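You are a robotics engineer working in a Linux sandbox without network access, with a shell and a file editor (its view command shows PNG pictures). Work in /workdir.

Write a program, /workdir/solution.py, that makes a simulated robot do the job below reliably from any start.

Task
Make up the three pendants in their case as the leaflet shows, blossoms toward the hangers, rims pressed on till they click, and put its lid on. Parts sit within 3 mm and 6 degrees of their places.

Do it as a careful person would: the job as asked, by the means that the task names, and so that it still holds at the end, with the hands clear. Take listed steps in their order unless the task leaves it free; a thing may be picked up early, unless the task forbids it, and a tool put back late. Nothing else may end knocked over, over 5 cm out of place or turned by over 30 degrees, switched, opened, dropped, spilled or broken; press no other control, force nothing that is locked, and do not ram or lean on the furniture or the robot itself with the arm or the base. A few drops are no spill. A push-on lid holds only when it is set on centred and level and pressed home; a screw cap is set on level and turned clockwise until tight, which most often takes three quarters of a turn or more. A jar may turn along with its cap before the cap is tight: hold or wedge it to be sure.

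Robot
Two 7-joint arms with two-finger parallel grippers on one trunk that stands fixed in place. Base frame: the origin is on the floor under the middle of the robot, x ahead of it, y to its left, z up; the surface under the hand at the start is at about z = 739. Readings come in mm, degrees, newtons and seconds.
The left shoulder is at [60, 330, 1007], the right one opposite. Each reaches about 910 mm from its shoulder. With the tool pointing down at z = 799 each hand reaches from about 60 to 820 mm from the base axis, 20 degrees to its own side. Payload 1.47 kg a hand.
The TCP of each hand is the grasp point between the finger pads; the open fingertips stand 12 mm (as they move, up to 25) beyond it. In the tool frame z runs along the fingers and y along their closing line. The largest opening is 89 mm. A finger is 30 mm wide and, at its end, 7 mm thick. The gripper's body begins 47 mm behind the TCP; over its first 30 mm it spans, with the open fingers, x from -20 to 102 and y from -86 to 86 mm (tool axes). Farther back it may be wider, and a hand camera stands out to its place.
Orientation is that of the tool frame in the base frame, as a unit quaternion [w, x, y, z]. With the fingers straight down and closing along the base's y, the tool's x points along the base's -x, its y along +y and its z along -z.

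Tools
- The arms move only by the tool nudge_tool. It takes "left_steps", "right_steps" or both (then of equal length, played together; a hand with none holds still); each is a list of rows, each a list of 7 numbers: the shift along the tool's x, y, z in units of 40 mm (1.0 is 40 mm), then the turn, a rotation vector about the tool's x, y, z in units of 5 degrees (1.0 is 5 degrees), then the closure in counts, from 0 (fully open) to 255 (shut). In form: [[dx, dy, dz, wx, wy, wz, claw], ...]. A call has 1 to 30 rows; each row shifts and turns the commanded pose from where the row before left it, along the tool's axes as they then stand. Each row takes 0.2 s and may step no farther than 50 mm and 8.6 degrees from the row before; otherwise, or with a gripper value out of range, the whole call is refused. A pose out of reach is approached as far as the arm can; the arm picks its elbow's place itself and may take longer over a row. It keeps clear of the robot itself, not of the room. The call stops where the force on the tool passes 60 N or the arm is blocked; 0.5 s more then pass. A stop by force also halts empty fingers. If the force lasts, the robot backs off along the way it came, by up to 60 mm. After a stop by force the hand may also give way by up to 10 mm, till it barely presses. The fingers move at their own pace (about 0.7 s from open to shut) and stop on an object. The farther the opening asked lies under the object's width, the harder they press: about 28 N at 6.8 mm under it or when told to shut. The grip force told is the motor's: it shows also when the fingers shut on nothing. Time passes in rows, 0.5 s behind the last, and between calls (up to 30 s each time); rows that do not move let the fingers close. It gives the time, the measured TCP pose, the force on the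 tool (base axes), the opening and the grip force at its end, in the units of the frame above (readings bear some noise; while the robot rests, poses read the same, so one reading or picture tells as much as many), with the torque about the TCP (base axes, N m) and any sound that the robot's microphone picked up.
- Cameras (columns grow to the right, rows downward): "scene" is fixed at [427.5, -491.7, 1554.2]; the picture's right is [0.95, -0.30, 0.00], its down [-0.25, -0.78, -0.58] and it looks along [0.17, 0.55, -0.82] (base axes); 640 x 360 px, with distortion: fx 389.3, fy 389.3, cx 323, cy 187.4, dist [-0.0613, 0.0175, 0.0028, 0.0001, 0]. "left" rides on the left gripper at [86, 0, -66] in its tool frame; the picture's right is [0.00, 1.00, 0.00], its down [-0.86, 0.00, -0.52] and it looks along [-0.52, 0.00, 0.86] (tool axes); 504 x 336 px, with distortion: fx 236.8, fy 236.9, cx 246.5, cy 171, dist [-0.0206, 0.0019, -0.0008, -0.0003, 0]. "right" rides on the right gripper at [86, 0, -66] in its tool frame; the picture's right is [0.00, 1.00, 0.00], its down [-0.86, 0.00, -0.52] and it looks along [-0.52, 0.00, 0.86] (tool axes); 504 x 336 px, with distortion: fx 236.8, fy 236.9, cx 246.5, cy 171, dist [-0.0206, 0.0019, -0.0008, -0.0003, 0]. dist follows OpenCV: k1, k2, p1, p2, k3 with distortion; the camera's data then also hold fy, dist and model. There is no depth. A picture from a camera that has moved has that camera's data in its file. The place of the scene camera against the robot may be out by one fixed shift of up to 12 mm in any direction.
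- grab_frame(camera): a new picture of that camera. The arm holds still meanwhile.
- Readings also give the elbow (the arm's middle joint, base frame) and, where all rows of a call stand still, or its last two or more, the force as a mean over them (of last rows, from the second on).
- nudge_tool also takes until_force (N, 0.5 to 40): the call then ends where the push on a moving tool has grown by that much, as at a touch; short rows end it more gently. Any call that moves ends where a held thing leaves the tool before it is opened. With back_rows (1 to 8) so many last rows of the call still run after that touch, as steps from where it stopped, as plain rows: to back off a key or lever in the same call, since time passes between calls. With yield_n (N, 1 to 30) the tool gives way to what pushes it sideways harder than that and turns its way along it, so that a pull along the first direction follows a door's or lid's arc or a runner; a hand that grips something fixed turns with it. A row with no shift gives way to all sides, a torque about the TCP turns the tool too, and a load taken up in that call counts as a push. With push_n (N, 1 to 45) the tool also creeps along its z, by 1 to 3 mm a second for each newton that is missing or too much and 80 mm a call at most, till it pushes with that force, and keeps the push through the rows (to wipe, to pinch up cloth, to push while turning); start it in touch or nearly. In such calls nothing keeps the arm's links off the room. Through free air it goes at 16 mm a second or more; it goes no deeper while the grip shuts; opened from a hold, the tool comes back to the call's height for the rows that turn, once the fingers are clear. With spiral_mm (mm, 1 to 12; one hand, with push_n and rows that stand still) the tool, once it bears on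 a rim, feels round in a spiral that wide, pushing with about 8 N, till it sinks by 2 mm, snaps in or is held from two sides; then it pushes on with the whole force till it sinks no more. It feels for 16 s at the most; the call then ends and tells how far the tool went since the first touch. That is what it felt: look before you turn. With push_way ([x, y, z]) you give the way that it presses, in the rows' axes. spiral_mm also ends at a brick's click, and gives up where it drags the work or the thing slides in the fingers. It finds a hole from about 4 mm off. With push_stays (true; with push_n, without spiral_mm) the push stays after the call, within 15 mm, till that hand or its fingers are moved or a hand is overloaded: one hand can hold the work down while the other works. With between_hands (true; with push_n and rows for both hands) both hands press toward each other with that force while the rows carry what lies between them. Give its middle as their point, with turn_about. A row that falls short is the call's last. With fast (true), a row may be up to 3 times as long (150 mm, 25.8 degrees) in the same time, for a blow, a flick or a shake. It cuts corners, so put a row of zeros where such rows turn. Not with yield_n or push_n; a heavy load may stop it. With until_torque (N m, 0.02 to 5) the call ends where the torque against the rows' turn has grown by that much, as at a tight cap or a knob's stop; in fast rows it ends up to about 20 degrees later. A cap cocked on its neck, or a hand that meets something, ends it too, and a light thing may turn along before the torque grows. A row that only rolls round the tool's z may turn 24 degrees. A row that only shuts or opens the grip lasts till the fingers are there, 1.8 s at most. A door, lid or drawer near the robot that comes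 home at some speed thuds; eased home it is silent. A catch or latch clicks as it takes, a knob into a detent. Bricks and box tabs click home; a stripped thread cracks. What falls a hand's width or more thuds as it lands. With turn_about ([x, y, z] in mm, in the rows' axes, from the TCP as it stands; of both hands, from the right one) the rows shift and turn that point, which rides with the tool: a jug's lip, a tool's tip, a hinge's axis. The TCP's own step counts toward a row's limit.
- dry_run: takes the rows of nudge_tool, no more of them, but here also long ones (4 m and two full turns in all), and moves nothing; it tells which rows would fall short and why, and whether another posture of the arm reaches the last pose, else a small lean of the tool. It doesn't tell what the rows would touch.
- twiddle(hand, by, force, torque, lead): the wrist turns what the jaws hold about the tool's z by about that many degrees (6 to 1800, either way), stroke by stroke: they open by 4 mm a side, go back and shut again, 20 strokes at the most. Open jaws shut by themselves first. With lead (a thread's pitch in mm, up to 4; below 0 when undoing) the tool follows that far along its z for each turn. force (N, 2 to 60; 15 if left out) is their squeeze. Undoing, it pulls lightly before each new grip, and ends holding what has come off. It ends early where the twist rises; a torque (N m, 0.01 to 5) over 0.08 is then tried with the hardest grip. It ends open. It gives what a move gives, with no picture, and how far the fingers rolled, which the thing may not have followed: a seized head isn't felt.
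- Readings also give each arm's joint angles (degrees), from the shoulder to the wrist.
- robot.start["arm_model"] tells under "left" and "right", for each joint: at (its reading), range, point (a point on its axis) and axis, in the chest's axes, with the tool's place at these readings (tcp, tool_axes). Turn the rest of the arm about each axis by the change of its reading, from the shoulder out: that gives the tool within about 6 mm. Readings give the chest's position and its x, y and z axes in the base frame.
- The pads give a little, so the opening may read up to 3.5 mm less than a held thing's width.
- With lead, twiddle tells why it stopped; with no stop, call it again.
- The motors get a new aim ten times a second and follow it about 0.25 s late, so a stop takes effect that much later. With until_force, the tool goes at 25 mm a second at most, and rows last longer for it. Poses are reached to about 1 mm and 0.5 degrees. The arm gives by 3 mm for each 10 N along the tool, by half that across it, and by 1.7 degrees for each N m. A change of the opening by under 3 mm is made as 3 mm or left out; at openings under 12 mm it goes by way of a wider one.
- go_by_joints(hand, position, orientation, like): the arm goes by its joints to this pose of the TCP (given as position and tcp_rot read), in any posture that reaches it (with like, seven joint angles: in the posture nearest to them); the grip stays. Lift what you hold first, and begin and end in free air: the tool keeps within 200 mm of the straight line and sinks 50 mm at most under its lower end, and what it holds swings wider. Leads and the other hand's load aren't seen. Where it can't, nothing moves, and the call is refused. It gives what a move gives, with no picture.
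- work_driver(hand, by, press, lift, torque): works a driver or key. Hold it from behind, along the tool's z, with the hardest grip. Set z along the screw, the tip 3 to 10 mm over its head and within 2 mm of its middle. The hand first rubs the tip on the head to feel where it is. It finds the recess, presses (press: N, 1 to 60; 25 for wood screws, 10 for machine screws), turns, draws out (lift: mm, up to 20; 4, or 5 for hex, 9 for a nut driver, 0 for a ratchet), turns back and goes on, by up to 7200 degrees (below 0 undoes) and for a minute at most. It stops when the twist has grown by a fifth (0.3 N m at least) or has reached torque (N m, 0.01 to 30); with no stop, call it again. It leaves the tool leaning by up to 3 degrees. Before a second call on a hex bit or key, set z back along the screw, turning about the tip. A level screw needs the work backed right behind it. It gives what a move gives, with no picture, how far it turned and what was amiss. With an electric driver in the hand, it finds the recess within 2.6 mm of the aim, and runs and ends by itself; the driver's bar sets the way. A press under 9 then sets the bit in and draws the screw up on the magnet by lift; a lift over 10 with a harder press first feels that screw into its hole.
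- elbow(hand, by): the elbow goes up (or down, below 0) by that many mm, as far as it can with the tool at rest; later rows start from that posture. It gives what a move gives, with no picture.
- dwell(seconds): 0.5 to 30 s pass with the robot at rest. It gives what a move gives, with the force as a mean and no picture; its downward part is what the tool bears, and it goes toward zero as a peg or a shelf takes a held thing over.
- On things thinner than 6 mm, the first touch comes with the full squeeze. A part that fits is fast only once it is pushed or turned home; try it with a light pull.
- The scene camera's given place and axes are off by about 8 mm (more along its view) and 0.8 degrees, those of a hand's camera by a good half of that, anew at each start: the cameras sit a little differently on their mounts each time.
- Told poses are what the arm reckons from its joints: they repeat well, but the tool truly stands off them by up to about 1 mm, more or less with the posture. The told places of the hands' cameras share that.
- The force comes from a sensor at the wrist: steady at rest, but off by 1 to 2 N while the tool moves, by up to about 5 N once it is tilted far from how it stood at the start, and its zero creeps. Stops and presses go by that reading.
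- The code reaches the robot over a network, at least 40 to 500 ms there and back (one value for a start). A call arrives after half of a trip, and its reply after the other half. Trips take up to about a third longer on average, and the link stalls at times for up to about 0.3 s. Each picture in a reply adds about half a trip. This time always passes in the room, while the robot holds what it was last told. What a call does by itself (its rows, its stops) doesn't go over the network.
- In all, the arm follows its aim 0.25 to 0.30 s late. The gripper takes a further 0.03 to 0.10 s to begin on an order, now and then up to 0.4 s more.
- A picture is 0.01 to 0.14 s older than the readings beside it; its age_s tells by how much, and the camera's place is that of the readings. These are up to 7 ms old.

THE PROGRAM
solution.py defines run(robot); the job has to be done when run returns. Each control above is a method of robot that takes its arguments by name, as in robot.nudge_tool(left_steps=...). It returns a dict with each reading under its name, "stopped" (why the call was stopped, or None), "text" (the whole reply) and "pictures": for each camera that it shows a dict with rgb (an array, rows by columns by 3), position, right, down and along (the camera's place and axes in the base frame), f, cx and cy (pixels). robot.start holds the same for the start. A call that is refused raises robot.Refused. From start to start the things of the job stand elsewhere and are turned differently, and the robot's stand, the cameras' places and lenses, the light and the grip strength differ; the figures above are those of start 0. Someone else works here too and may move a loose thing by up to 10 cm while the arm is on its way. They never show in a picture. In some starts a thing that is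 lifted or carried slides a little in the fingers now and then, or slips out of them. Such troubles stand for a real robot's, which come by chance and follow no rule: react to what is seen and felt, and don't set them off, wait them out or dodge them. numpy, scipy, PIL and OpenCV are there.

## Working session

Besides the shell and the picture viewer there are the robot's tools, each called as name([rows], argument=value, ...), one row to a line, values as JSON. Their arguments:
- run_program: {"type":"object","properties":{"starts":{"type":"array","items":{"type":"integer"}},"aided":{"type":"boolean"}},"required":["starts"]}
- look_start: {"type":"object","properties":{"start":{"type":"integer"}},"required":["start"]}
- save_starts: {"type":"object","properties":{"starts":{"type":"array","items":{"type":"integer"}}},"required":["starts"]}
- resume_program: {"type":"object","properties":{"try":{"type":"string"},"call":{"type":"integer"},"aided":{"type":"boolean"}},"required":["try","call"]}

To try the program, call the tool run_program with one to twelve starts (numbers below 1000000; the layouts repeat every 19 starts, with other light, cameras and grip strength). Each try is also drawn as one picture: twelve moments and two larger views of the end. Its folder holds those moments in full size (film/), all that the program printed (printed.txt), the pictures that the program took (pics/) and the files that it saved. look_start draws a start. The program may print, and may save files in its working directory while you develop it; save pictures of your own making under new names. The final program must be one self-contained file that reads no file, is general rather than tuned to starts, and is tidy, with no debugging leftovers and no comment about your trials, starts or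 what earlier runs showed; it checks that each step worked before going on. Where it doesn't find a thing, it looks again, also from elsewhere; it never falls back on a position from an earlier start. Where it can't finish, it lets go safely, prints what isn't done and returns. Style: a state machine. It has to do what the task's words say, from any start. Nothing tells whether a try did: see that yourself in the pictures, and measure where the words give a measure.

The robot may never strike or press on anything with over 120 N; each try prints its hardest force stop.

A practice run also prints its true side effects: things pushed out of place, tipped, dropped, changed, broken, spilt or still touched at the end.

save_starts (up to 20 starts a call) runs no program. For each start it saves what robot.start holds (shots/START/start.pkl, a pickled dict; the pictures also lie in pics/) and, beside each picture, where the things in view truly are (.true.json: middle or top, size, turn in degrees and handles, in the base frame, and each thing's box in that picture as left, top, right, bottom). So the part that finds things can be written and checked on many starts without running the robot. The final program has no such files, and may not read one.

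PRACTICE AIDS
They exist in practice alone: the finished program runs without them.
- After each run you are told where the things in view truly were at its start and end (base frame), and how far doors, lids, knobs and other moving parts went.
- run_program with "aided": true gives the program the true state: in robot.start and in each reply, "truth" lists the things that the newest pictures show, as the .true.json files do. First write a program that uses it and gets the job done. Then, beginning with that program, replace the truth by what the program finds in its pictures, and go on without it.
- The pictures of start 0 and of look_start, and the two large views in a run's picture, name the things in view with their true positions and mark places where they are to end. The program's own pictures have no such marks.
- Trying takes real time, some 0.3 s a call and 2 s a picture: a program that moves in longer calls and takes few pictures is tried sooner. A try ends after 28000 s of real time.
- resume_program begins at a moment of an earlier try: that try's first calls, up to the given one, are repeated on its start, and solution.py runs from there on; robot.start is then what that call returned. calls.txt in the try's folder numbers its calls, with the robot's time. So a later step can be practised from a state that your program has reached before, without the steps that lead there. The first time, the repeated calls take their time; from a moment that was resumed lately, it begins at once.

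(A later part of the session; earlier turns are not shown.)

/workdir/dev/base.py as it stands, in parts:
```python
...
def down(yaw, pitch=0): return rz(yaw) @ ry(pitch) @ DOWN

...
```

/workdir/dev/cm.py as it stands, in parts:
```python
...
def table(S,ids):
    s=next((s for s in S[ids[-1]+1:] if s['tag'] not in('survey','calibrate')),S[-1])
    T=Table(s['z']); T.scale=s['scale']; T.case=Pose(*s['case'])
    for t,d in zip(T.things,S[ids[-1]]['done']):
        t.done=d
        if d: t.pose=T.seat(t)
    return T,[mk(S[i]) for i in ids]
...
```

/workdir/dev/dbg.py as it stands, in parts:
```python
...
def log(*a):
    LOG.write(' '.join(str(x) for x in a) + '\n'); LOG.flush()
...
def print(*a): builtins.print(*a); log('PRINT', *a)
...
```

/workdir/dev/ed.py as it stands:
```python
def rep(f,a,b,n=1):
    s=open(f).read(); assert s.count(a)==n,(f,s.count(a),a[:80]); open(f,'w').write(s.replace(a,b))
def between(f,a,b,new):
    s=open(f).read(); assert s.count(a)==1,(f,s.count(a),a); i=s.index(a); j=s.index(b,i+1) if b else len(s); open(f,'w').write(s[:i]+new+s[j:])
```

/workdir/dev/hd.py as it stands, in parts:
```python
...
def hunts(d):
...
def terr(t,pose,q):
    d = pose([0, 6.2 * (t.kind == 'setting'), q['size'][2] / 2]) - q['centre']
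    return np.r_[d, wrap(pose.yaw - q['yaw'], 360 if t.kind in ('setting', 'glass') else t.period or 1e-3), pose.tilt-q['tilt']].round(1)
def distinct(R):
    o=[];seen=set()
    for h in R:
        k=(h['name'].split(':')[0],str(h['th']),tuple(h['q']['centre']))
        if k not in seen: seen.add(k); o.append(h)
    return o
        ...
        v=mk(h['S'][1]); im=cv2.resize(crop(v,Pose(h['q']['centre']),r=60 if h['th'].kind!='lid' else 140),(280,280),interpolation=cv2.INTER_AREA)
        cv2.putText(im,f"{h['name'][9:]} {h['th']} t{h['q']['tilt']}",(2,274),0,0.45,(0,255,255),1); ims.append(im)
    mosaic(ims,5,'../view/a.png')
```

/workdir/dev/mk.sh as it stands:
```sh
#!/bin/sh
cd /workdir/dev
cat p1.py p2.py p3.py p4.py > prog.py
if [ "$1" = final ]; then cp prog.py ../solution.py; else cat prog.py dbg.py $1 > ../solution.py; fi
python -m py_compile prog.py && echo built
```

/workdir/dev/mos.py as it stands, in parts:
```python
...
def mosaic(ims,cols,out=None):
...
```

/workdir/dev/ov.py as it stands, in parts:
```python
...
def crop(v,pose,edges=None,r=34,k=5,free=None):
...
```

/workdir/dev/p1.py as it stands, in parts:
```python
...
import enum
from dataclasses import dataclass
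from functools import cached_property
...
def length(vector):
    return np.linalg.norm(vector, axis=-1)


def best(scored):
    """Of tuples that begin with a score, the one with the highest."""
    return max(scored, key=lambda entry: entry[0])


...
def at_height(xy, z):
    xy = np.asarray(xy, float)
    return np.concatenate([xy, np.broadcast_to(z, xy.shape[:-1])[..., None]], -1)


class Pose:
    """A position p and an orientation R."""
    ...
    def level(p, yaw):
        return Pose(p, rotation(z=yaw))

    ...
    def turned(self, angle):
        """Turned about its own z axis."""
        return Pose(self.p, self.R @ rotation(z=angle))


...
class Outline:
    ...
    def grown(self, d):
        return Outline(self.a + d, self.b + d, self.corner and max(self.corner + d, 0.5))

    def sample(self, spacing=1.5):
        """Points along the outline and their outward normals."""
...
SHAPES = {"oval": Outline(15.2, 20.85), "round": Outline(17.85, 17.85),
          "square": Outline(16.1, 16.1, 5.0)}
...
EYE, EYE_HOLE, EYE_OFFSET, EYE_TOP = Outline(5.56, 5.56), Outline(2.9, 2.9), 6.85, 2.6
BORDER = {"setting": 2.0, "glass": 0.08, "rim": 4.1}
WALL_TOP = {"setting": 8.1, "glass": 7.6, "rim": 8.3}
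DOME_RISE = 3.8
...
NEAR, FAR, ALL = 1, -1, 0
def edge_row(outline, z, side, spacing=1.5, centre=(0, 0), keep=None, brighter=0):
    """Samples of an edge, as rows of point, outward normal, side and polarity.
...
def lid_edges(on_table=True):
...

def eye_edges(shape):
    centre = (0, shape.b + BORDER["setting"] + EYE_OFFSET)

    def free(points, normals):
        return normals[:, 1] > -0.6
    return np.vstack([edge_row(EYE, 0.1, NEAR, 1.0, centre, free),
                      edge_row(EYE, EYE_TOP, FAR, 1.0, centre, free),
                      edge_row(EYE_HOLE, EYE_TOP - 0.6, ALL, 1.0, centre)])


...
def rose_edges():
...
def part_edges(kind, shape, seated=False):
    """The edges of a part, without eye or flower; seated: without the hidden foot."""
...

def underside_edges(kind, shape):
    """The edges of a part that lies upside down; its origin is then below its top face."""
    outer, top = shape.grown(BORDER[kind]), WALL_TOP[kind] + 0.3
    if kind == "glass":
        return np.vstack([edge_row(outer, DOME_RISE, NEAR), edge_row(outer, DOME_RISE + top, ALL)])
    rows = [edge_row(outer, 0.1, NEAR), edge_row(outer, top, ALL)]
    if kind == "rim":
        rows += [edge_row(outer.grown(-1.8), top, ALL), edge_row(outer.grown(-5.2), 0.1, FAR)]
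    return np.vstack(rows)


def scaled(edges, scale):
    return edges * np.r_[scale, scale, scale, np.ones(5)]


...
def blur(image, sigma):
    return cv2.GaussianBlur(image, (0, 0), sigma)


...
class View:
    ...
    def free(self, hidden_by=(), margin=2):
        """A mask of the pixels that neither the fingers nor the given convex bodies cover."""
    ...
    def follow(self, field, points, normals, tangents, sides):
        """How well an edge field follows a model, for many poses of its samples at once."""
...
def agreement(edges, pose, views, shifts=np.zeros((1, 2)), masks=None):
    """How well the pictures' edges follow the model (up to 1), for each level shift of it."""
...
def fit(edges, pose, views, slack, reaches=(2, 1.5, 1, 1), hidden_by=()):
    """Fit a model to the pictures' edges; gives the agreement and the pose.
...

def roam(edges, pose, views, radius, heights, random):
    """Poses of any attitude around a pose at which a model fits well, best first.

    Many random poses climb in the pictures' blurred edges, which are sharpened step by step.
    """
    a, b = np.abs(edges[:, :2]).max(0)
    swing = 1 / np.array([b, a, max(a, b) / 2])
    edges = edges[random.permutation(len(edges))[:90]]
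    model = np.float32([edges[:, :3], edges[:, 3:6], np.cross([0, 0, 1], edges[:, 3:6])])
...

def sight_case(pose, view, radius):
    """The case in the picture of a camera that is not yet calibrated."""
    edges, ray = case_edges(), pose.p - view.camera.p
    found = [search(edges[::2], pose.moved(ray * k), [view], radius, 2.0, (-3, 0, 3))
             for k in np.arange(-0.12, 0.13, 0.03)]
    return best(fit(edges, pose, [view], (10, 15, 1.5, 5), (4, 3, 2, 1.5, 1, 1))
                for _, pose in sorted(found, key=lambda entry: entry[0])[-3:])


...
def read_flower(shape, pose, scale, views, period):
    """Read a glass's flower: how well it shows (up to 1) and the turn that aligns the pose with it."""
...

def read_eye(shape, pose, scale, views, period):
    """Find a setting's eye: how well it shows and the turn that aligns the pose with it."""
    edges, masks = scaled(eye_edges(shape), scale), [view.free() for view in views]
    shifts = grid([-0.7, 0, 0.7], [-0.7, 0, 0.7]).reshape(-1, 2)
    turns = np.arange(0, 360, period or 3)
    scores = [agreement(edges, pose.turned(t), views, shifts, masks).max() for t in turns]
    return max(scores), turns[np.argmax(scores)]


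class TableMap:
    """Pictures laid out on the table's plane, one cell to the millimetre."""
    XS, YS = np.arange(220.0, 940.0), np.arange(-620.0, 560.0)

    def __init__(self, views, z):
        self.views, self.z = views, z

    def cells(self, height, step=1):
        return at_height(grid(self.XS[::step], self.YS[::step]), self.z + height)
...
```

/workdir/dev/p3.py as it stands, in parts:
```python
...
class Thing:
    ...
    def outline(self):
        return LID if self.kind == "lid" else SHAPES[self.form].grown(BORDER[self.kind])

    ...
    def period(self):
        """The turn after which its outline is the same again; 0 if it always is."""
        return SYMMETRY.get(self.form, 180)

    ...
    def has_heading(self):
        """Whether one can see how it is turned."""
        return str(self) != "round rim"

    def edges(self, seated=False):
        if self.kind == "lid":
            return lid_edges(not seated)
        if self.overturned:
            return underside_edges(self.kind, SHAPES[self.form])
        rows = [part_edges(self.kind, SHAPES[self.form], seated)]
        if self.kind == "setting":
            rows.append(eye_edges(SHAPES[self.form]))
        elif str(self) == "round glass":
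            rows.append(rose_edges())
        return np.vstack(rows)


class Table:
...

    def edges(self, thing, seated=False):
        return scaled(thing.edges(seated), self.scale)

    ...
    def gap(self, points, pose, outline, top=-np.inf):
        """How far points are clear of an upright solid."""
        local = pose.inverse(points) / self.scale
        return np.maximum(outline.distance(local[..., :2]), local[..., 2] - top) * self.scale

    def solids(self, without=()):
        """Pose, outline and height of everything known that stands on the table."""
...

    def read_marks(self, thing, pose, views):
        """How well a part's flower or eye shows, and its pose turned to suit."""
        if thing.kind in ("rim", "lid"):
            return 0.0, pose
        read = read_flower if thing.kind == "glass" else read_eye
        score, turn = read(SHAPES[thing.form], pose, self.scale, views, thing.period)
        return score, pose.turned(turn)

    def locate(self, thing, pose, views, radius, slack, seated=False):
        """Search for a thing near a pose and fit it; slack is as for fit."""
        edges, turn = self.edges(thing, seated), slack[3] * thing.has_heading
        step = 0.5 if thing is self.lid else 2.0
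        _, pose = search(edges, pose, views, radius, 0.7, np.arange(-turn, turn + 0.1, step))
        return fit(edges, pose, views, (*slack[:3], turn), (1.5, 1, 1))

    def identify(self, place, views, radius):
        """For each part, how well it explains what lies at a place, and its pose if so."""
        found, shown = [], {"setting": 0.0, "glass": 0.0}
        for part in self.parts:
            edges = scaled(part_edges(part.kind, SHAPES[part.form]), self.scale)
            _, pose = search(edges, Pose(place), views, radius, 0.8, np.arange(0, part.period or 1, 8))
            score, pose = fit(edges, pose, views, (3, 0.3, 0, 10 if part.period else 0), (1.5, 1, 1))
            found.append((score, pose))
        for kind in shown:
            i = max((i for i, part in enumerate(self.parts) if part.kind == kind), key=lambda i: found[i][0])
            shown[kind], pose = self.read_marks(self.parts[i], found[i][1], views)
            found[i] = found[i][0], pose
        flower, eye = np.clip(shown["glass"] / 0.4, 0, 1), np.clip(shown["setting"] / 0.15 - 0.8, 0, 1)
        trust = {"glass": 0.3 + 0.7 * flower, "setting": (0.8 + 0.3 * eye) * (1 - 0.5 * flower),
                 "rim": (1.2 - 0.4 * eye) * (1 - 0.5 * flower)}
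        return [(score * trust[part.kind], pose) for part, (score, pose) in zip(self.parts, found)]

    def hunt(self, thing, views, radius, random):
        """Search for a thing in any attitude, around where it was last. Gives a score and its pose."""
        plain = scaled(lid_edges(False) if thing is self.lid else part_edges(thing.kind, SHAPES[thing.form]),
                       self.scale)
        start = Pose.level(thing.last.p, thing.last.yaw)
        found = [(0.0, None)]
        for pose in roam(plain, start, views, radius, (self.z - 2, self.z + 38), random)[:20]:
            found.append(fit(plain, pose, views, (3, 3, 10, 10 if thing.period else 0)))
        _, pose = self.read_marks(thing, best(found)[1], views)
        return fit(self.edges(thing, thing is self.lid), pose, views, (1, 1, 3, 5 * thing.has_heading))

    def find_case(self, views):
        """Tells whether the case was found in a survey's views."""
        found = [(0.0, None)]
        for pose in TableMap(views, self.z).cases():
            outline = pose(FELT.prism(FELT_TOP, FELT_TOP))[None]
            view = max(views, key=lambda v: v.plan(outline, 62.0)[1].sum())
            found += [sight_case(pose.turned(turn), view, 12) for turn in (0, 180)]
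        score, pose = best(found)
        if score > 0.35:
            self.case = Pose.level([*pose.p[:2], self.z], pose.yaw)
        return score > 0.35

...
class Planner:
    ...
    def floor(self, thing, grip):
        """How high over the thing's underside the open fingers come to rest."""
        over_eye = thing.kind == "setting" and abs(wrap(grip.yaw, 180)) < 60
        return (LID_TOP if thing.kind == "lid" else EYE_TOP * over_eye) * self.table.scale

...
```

```bash
cd /workdir/dev && cat > st.py <<'E'
import sys,re
# calls within given states
d=sys.argv[1]; states=sys.argv[2].split(','); n=int(sys.argv[3]); skip=int(sys.argv[4]) if len(sys.argv)>4 else 0; on=False; o=[]
for l in open(f'/workdir/runs/{d}/log.txt').read().split('\n'):
    if l.startswith('=='): on=l.split()[1] in states
    if on or l.startswith('PRINT'):
        l=re.sub(r'\{"(left|right) joints allow.*?\](, |\})?','{',l).rstrip('{ ')
        l=re.sub(r'stopped in row (\d+) \(\w+ hand\): the force on the tool changed[^{]*',r'TOUCH\1 ',l)
        l=re.sub(r'stopped in row (\d+) \(\w+ hand\): the held thing left.*',r'SLIP\1 ',l)
        l=re.sub(r" \('T', .*?\)",'',l).replace("{'until_force': ","u").replace("'tilt', ",'t').replace(', ',' ')
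        if 'shot' not in l: o.append(l.strip()[:140])
print('\n'.join(o[skip:skip+n]))
E
python st.py 013_start13 turn_over,hunt,recover 16; grep "plan.*\(True\|False\)" ../runs/013_start1?/log.txt | cut -d: -f2; python st.py 013_start15 turn_over 50
```

```text
== turn_over oval setting
92 176.0 nu r 18  [416.6 147.2 790.0] F [-0.1 0.0 -0.1]  w 34.4 q [176 -86 -91 95 -83 82 -27]
PRINT turn_over: the right arm did not get there (fell short)
== recover oval setting
93 179.6 nu r 30 u4.0} [415.8 147.2 779.3] F [-0.2 0.2 0.5] w 34.4 q [176 -89 -90 95 -85 83 -27] TOUCH15
94 180.8 nu r 2  [415.9 147.3 779.3] F [-0.1 0.2 0.1]  w 42.8 q [176 -89 -90 95 -85 83 -27]
95 182.2 nu r 4  [415.6 147.3 803.3] F [0.1 -0.2 0.1]  w 42.8 q [176 -86 -89 95 -82 83 -27]
== hunt oval setting
96 183.2 nu r 6  [417.2 145.5 853.2] F [0.0 -0.1 0.2]  w 66.8 q [175 -73 -93 94 -70 79 -29]
PRINT hunt: the right arm did not get there (fell short)
== recover oval setting
97 184.4 nu r 2  [417.2 145.7 853.4] F [0.1 0.0 0.1]  w 74.8 q [175 -73 -93 94 -70 79 -29]
98 185.8 nu r 4  [418.0 145.3 877.5] F [-0.2 0.2 0.0]  w 74.8 q [175 -70 -92 93 -67 80 -30]
plan round setting left roll 33 grip -90 tilt 0 False [480.0 -40.0 733.5]
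PRINT look: the right arm did not get there (fell short)
== recover round setting
    plan oval setting left roll 25 grip -90 tilt 0 False [420.0, 140.0, 733.5]
    plan oval setting right roll 87 grip 90 tilt 60 True [419.8, 140.5, 733.5]
    plan round setting left roll 33 grip -90 tilt 0 False [480.0, -40.0, 733.5]
    plan oval setting right roll 88 grip 90 tilt 60 True [372.8, 87.2, 741.8]
    plan round setting left roll -29 grip -90 tilt 0 False [420.0, -20.0, 742.1]
    plan round setting right roll 45 grip 90 tilt 60 True [419.7, -20.3, 742.1]
    plan square setting left roll 89 grip 90 tilt 60 True [691.7, 235.2, 742.1]
    plan oval glass right roll -107 grip 180 tilt 60 True [716.5, -301.9, 742.4]
    plan round glass left roll 59 grip -105 tilt 60 True [599.2, 208.4, 741.9]
    plan square glass right roll 94 grip 0 tilt 60 True [485.0, -79.6, 742.2]
    plan oval rim right roll 116 grip -90 tilt 60 True [621.8, -266.7, 742.5]
    plan round rim right roll 98 grip -90 tilt 60 True [703.0, -193.8, 742.6]
    plan square rim left roll 68 grip 180 tilt 60 True [502.9, 170.4, 742.4]
== turn_over oval setting
80 157.4 nu r 18  [367.2 100.4 797.2] F [0.0 0.0 -0.1]  w 35.5 q [175 -76 -94 105 -79 89 -17]
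PRINT turn_over: the right arm did not get there (fell short)
== turn_over round setting
115 238.6 nu r 18  [425.3 -2.8 786.1] F [-0.5 -0.6 -0.4]  w 40.8 q [176 -85 -90 88 -76 116 20]
116 242.6 nu r 16 u2.5} [432.4 -9.1 777.6] F [-0.9 -0.4 -0.4] w 40.8 q [175 -88 -89 87 -78 118 20]
117 243.9 nu r 2  [432.5 -9.3 777.4] F [-0.7 -0.5 0.1]  w 46.5 q [175 -88 -89 87 -78 118 20]
118 244.9 nu r 19  [432.4 -9.3 777.4] F [-0.7 -0.6 0.1]  w 46.5 q [175 -88 -89 87 -78 118 20]
PRINT turn_over: the right arm did not get there (fell short)
PRINT hunt: the round setting is not where it was lost
== turn_over square setting
141 296.8 nu l 18  [703.3 251.2 784.3] F [-0.4 0.3 -0.1]  w 37.5 q [-23 82 68 42 -40 91 72]
142 300.2 nu l 15 u2.5} [703.6 251.4 774.7] F [-0.1 0.2 0.8] w 37.5 q [-23 82 68 42 -40 90 72] TOUCH13
143 301.6 nu l 2  [703.6 251.4 774.7] F [-0.1 0.3 0.2]  w 44.0 q [-23 82 68 42 -40 90 72]
144 306.1 nu l 19  [684.9 222.3 780.0] F [-0.6 0.4 0.7]  w 44.0 q [0 56 37 91 -96 84 136]
145 307.5 nu l 2  [684.9 222.3 780.0] F [-0.3 0.6 0.7]  w 37.5 q [0 56 37 91 -96 84 136]
146 311.4 nu l 16  [701.0 248.2 785.9] F [0.1 0.0 -0.1]  w 37.5 q [-29 73 64 62 -44 79 80]
147 316.3 nu l 27 u4.0} [701.5 248.4 769.4] F [0.0 0.2 0.8] w 37.5 q [-29 74 63 62 -44 77 79] TOUCH21
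148 317.7 nu l 2  [701.5 248.3 769.4] F [0.1 0.2 0.3]  w 46.0 q [-29 74 63 62 -44 77 79]
149 319.2 nu l 4  [701.9 248.8 793.3] F [0.0 0.2 0.2]  w 46.0 q [-29 72 63 62 -43 79 79]
== turn_over oval glass
167 361.4 nu r 18  [717.8 -320.9 781.1] F [-0.2 -0.4 0.1]  w 43.5 q [-42 76 66 66 -36 70 94]
168 364.9 nu r 15 u2.5} [717.8 -320.7 771.1] F [0.0 0.1 0.6] w 43.5 q [-42 77 65 66 -36 69 94] TOUCH14
169 366.2 nu r 2  [717.8 -320.7 771.1] F [-0.2 -0.1 0.2]  w 49.5 q [-42 77 65 66 -36 69 94]
170 370.8 nu r 19  [714.7 -289.5 774.9] F [-0.5 -1.1 -0.4]  w 49.5 q [10 73 26 52 -78 97 130]
171 372.6 nu r 2  [714.7 -289.5 775.0] F [-0.5 -1.1 -0.3]  w 43.5 q [10 73 26 52 -78 97 130]
172 376.6 nu r 16  [717.7 -316.8 782.6] F [0.2 -0.3 0.0]  w 43.5 q [-38 70 60 70 -40 67 100]
173 380.6 nu r 24 u4.0} [717.6 -316.8 770.5] F [-0.1 -0.5 0.8] w 43.5 q [-38 70 59 70 -40 66 100] TOUCH16
174 382.0 nu r 2  [717.6 -316.8 770.5] F [0.0 -0.4 0.1]  w 51.2 q [-38 70 59 70 -40 66 100]
175 383.5 nu r 4  [717.0 -316.8 794.2] F [-0.3 -0.4 0.1]  w 51.2 q [-38 68 60 70 -38 68 100]
== turn_over round glass
193 424.0 nu l 18  [616.6 215.7 783.3] F [-0.5 0.0 -0.5]  w 37.5 q [-157 -59 149 64 38 93 15]
194 427.0 nu l 14 u2.5} [616.8 215.3 774.2] F [-0.7 0.0 0.3] w 37.5 q [-154 -61 143 64 43 95 13] TOUCH12
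195 428.4 nu l 2  [616.8 215.3 774.2] F [-0.7 0.0 -0.2]  w 43.2 q [-154 -61 143 64 43 95 13]
196 432.9 nu l 19  [588.1 202.3 776.9] F [-0.1 1.2 1.5]  w 43.2 q [-93 -66 131 130 63 -18 26]
197 434.8 nu l 2  [588.1 202.4 776.9] F [0.0 1.2 1.3]  w 36.8 q [-93 -66 131 130 63 -18 26]
198 438.8 nu l 16  [613.3 214.5 784.5] F [-0.4 0.0 -0.3]  w 36.8 q [-141 -53 135 83 43 79 10]
199 443.3 nu l 27 u4.0} [614.1 214.6 770.1] F [-0.3 -0.1 0.5] w 36.8 q [-141 -54 136 83 44 78 10] TOUCH19
200 444.8 nu l 2  [614.1 214.6 770.1] F [-0.2 0.1 0.1]  w 44.8 q [-141 -54 136 83 44 78 10]
201 446.4 nu l 4  [613.7 214.8 794.3] F [-0.4 0.0 -0.1]  w 44.8 q [-140 -52 134 82 43 80 10]
PRINT hunt: the round glass is not where it was lost
== turn_over square glass
221 493.4 nu r 18  [483.0 -60.0 782.2] F [-0.4 -1.1 -0.9]  w 33.5 q [176 -56 -117 99 -66 91 -18]
222 496.9 nu r 15 u2.5} [483.0 -60.2 770.8] F [-0.4 -1.1 -0.3] w 33.5 q [175 -58 -117 99 -67 91 -17] TOUCH14
223 498.3 nu r 2  [483.0 -60.1 770.7] F [-0.4 -1.1 -0.6]  w 39.5 q [175 -58 -117 99 -67 91 -17]
224 502.9 nu r 19  [486.9 -91.3 776.0] F [-0.5 0.3 0.3]  w 39.5 q [112 -98 -107 125 -54 41 -66]
225 504.2 nu r 2  [486.9 -91.3 776.0] F [-0.5 0.4 0.4]  w 33.5 q [112 -98 -107 125 -54 41 -66]
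226 508.1 nu r 16  [483.7 -63.6 784.1] F [-0.5 -0.9 -1.1]  w 33.5 q [164 -52 -114 107 -63 78 -20]
227 512.1 nu r 25 u4.0} [483.6 -63.4 770.2] F [-0.5 -0.6 -0.1] w 33.5 q [165 -54 -115 107 -64 77 -20] TOUCH16
228 513.4 nu r 2  [483.6 -63.4 770.2] F [-0.4 -0.7 -0.3]  w 41.5 q [165 -54 -115 107 -64 77 -20]
```

```bash
cd /workdir/dev && python - <<'E'
from hd import *
R=distinct(hunts('013_start15')); ims=[]
for h in R:
  for k in (1,3):
    v=mk(h['S'][k]); im=cv2.resize(crop(v,Pose(h['q']['centre']),r=38),(280,280),interpolation=cv2.INTER_AREA)
    cv2.putText(im,f"{h['name'][9:]} {h['th']} t{h['q']['tilt']}",(2,274),0,0.45,(0,255,255),1); ims.append(im)
mosaic(ims,6,'../view/a.png')
E
```

```text
(no output)
```

View /workdir/view/a.png

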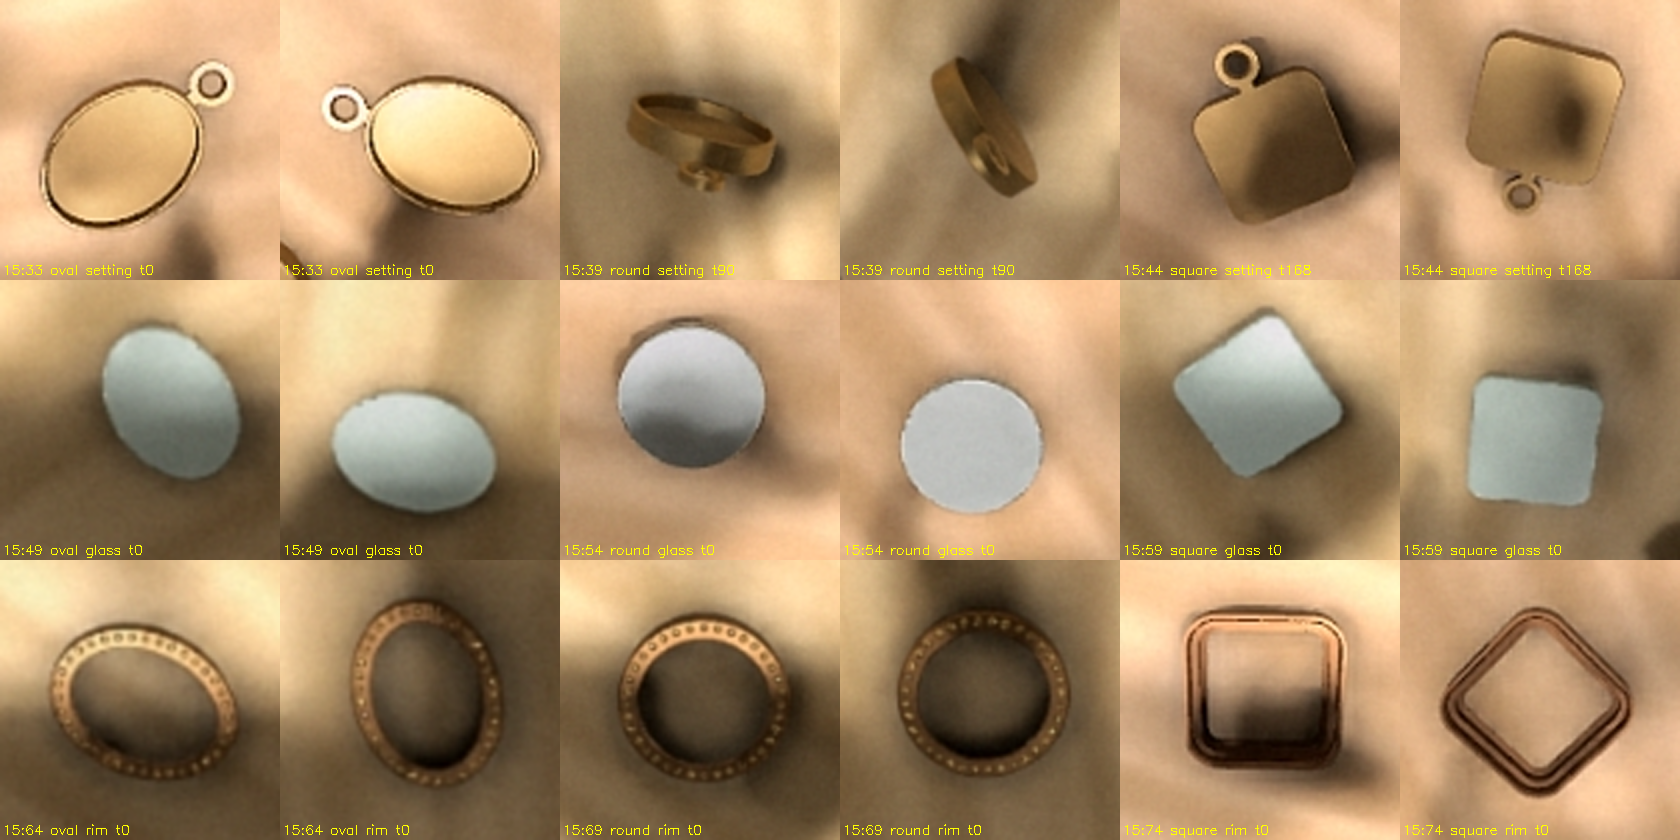

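```bash
cd /workdir/dev && python - <<'E'
from ed import *
between('p1.py','def roam(','def sight_case','''def leaders(scores, xy, count, each):
    """The indices of the best scores, with no more than each from one patch of the table."""
    patches = np.floor(xy / 18) @ [1, 1000]
    order = np.lexsort((-scores, patches))
    order = order[np.arange(len(order)) - np.searchsorted(patches[order], patches[order]) < each]
    return order[np.argsort(-scores[order])[:count]]


def roam(edges, pose, views, radius, height, random):
    """Poses of any attitude, around and over a pose, at which a model fits well.

    Many random poses climb in the pictures' blurred edges, which are sharpened step by step.
    """
    a, b = np.abs(edges[:, :2]).max(0)
    swing = 1 / np.array([b, a, max(a, b) / 2])
    edges = edges[np.linspace(0, len(edges) - 1, 90).astype(int)]
    model = np.float32([edges[:, :3], edges[:, 3:6], np.cross([0, 0, 1], edges[:, 3:6])])

    def attitudes(states):
        return pose.R @ Rotation.from_euler("XYZ", states[..., 3:]).as_matrix()

    def rate(states, fields):
        points, normals, tangents = model[:, None] @ np.float32(attitudes(states)).transpose(0, 2, 1)
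        points += states[:, None, :3]
        return sum(view.follow(field, points, normals, tangents, edges[:, 6])
                   for view, field in zip(views, fields))
    places = pose.p + random.uniform([-radius, -radius, 0], [radius, radius, height], (40000, 3))
    states = np.c_[places, random.laplace(0, [6, 6, 10], places.shape) * swing]
    for sigma, count, each, tries in ((3.0, 600, 16, 40), (1.8, 200, 8, 60), (0.9, 70, 4, 100)):
        fields = [blur(view.edges[..., :2] * view.free()[..., None], sigma) for view in views]
        scores = np.concatenate([rate(some, fields) for some in np.array_split(states, 40)])
        chosen = leaders(scores, states[:, :2], count, each)
        states, scores = states[chosen], scores[chosen]
        for _ in range(tries):
            trials = states + random.normal(0, 0.4 * sigma, states.shape) * np.r_[1, 1, 2, 2 * swing]
            rated = rate(trials, fields)
            states[rated > scores] = trials[rated > scores]
            scores = np.maximum(rated, scores)
    return [Pose(state[:3], attitudes(state)) for state in states[leaders(scores, states[:, :2], 16, 2)]]


''')
rep('p1.py','''def eye_edges(shape):
    centre = (0, shape.b + BORDER["setting"] + EYE_OFFSET)
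''','''def eye_edges(shape, overturned):
    centre = (0, shape.b + BORDER["setting"] + EYE_OFFSET)
    top = WALL_TOP["setting"] + 0.3 if overturned else EYE_TOP
''')
rep('p1.py','edge_row(EYE, 0.1, NEAR','edge_row(EYE, top - EYE_TOP + 0.1, NEAR')
rep('p1.py','edge_row(EYE, EYE_TOP, FAR','edge_row(EYE, top, FAR')
rep('p1.py','edge_row(EYE_HOLE, EYE_TOP - 0.6','edge_row(EYE_HOLE, top - 0.6')
rep('p1.py','''def read_eye(shape, pose, scale, views, period):''','''def read_eye(edges, pose, views, period):''')
rep('p1.py','''    edges, masks = scaled(eye_edges(shape), scale), [view.free() for view in views]
''','''    masks = [view.free() for view in views]
''')
rep('p1.py','''        rows += [edge_row(outer.grown(-1.8), top, ALL), edge_row''','''        rows += [groove_edges(shape), edge_row''')
rep('p1.py','''def underside_edges''','''def groove_edges(shape):
    return edge_row(shape.grown(BORDER["rim"] - 1.8), WALL_TOP["rim"], ALL)


def underside_edges''')
between('p3.py','    def edges(self, seated=False)','class Table','''    def edges(self, seated=False, marks=True):
        """Its edge model; without marks, it is the same after a turn by the period."""
        if self.kind == "lid":
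            return lid_edges(not seated)
        shape = SHAPES[self.form]
        rows = [underside_edges(self.kind, shape) if self.overturned else part_edges(self.kind, shape, seated)]
        if marks and self.kind == "setting":
            rows.append(eye_edges(shape, self.overturned))
        elif marks and str(self) == "round glass" and not self.overturned:
            rows.append(rose_edges())
        return np.vstack(rows)


''')
rep('p3.py','''        return str(self) != "round rim"''','''        return self.form != "round" or self.kind == "setting" or self.kind == "glass" and not self.overturned''')
rep('p3.py','''    def edges(self, thing, seated=False):
        return scaled(thing.edges(seated), self.scale)''','''    def edges(self, thing, seated=False, marks=True):
        return scaled(thing.edges(seated, marks), self.scale)''')
between('p3.py','    def read_marks','    def locate','''    def read_marks(self, thing, pose, views):
        """How well the flower, eye or groove shows that this face of a part has, and the pose
        turned to suit. A face without a mark gets what the other face's mark has to beat."""
        shape, turn = SHAPES.get(thing.form), 0
        if thing.kind == "setting":
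            edges = scaled(eye_edges(shape, thing.overturned), self.scale)
            score, turn = read_eye(edges, pose, views, thing.period)
        elif thing.kind == "glass" and not thing.overturned:
            score, turn = read_flower(shape, pose, self.scale, views, thing.period)
        elif thing.kind == "rim" and thing.overturned:
            score = agreement(scaled(groove_edges(shape), self.scale), pose, views)[0]
        else:
            score = 0.15 if thing.kind == "glass" else 0.4
        return score, pose.turned(turn)

''')
rep('p3.py','edges = scaled(part_edges(part.kind, SHAPES[part.form]), self.scale)','edges = self.edges(part, marks=False)')
between('p3.py','    def hunt(self','    def find_case','''    def can_lie(self, thing, pose):
        """Whether a thing could lie at this pose, without being inside of something else."""
        rings = (-2, -12) if thing.kind in ("setting", "glass") else (-2,)
        points = np.vstack([thing.outline.grown(d).sample(4.0)[0] for d in rings])
        points = pose(at_height(points, 5.0 + 3 * (thing.overturned and thing.kind == "glass")) * self.scale)
        return (points[:, 2].min() > self.z + 1
                and min(self.gap(points, *solid).min() for solid in self.solids([thing])) > -2)

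    def hunt(self, thing, views, random):
        """Search for a thing in any attitude, around where it was last.

        Gives a score, the pose and whether the thing lies upside down.
        """
        is_lid, found = thing is self.lid, [(0.0, None, False)]
        faces = [replace(thing, overturned=flag) for flag in ([False] if is_lid else [False, True])]
        start = Pose.level([*thing.last.p[:2], self.z], thing.last.yaw)
        for rough in roam(self.edges(faces[0], is_lid, False), start, views, 80, 38, random):
            readings = []
            for face in faces:
                pose = rough @ Pose([0, 0, -DOME_RISE * (face.overturned and face.kind == "glass")])
                _, pose = fit(self.edges(face, is_lid, False), pose, views, (3, 3, 10, 10 * bool(face.period)))
                readings.append((*self.read_marks(face, pose, views), face))
            shown, pose, face = best(readings)
            score, pose = fit(self.edges(face, is_lid), pose, views, (1, 1, 3, 5 * face.has_heading), (1.5, 1))
            self.dbg.append((score, pose, face, [r[0] for r in readings], self.can_lie(face, pose)))
            if self.can_lie(face, pose):
                found.append((score, pose, face.overturned))
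        return best(found)

''')
rep('p1.py','from dataclasses import dataclass','from dataclasses import dataclass, replace')
E
./mk.sh; cat > ht.py <<'E'
from hd import *
import time
from multiprocessing import Pool
def f(i):
    h=R[i]; T,t=h['T'],h['th']; T.dbg=[]; t.pose=None; V=[mk(s) for s in h['S']]; t0=time.time()
    sc,p,ov=T.hunt(t,V,np.random.default_rng(0)); o=[];seen=[]
    for s,q,face,m,ok in sorted(T.dbg,key=lambda e:-e[0]):
        if any(length(q.p-x)<6 and ok==k for x,k in seen): continue
        seen.append((q.p,ok)); e=terr(face,q,h['q'])
        o.append(f"{'*' if length(e[:2])<14 else ''}{'' if ok else 'X'}{s*100:.0f}{'v' if face.overturned else ''} m{'/'.join('%d'%(100*x) for x in m)} h{q.p[2]-T.z:.0f} t{q.tilt:.0f}")
    return f"{h['name'][9:]:7s}{str(t):14s} t{h['q']['tilt']:<3d} "+' | '.join(o[:4])
if __name__=='__main__':
    cv2.setNumThreads(1)
    R=distinct(sum((hunts(d) for d in sys.argv[1:]),[])); t0=time.time()
    with Pool(2) as p: print('\n'.join(p.map(f,range(len(R)))))
    print((time.time()-t0)*2/len(R))
E
OMP_NUM_THREADS=1 OPENBLAS_NUM_THREADS=1 python ht.py 011_start11 011_start12 013_start15
```

```text
built
11:35  oval setting   t5   *55 m60/48 h22 t6 | X46v m26/50 h2 t86 | X45v m33/50 h14 t90 | X43v m36/51 h4 t90
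11:40  oval setting   t0   *56 m61/47 h21 t2 | X44v m34/49 h4 t88 | X43v m29/43 h4 t87 | X42v m22/41 h2 t87
11:47  round setting  t7   *52 m53/28 h23 t6 | X43v m38/40 h21 t12 | X40v m29/48 h2 t86 | X39v m31/46 h4 t86
11:55  square setting t12  *51 m54/26 h23 t14 | X45v m28/41 h1 t77 | X43v m32/38 h1 t78 | X43v m32/46 h24 t77
11:73  round glass    t0   *59 m100/15 h26 t1 | X45v m0/15 h-3 t88 | X44v m0/15 h-2 t88 | X43v m0/15 h-2 t88
11:80  square glass   t180 *63v m0/15 h-1 t1 | X53v m0/15 h0 t89 | X51v m0/15 h14 t3 | X50v m0/15 h1 t87
11:88  oval glass     t0   *69 m94/15 h-0 t1 | X61v m0/15 h17 t11 | X53 m60/15 h28 t24 | X42v m0/15 h-2 t73
11:115 square glass   t180 *66v m0/15 h-1 t0 | X58v m0/15 h7 t76 | X58v m0/15 h7 t76 | X56v m2/15 h7 t76
11:143 square glass   t180 *65v m0/15 h-2 t2 | X53v m0/15 h-4 t74 | X53v m0/15 h3 t78 | X52v m0/15 h3 t78
12:35  oval setting   t24  X56v m30/46 h12 t72 | *53v m35/54 h20 t20 | X52v m34/56 h1 t74 | *50 m53/37 h9 t23
12:48  round setting  t6   *50 m58/29 h23 t3 | X45v m40/50 h-4 t80 | X44 m25/15 h24 t13 | X44v m32/49 h-5 t80
12:53  round setting  t4   *60 m65/40 h24 t3 | X47v m40/53 h-6 t89 | X45v m38/55 h-0 t90 | X45v m37/52 h-1 t90
12:66  square setting t7   *49 m47/23 h24 t7 | X44v m31/45 h-4 t81 | X43v m32/45 h-2 t81 | X42 m47/32 h-5 t78
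12:84  round glass    t5   *60 m100/15 h24 t4 | X53v m0/15 h15 t3 | X45v m0/15 h18 t11 | X45v m0/15 h-4 t81
12:92  square glass   t0   *64 m100/15 h0 t2 | X51v m0/15 h4 t85 | X50v m5/15 h-2 t84 | X49v m0/15 h15 t4
12:116 oval glass     t0   *67 m92/15 h22 t1 | X55v m0/15 h16 t10 | X47v m0/15 h-1 t84 | X45v m0/15 h9 t36
15:33  oval setting   t0   *X52v m45/46 h-3 t8 | 46v m18/58 h41 t50 | 43v m22/49 h41 t50 | *35v m6/7 h15 t28
15:39  round setting  t90  53v m55/60 h26 t60 | 51v m48/57 h23 t59 | 49v m46/56 h30 t60 | 49v m51/64 h50 t59
15:44  square setting t168 *54v m32/47 h1 t2 | X40v m21/42 h34 t73 | X38v m24/41 h-14 t75 | X38v m22/41 h-8 t75
15:49  oval glass     t0   *65v m0/15 h-1 t3 | X58v m0/15 h-6 t7 | X55v m0/15 h-3 t4 | X51v m0/15 h2 t17
15:54  round glass    t0   *62v m0/15 h-0 t1 | 33v m1/15 h24 t62 | 33v m0/15 h29 t59 | X32v m0/15 h0 t6
15:59  square glass   t0   *64v m0/15 h-2 t2 | X47v m0/15 h4 t70 | X45v m0/15 h10 t80 | X45v m1/15 h6 t70
15:64  oval rim       t0   *51 m40/19 h-0 t2 | X48 m40/36 h-5 t26 | X46 m40/39 h10 t45 | X44v m40/46 h0 t19
15:69  round rim      t0   *50 m40/12 h-0 t3 | X38 m40/33 h-9 t20 | 37v m40/41 h32 t64 | X33 m40/29 h23 t62
15:74  square rim     t0   *59v m40/54 h0 t5 | X47v m40/54 h1 t78 | X46v m40/54 h-1 t78 | X46v m40/51 h10 t80
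2.862736167907715
```

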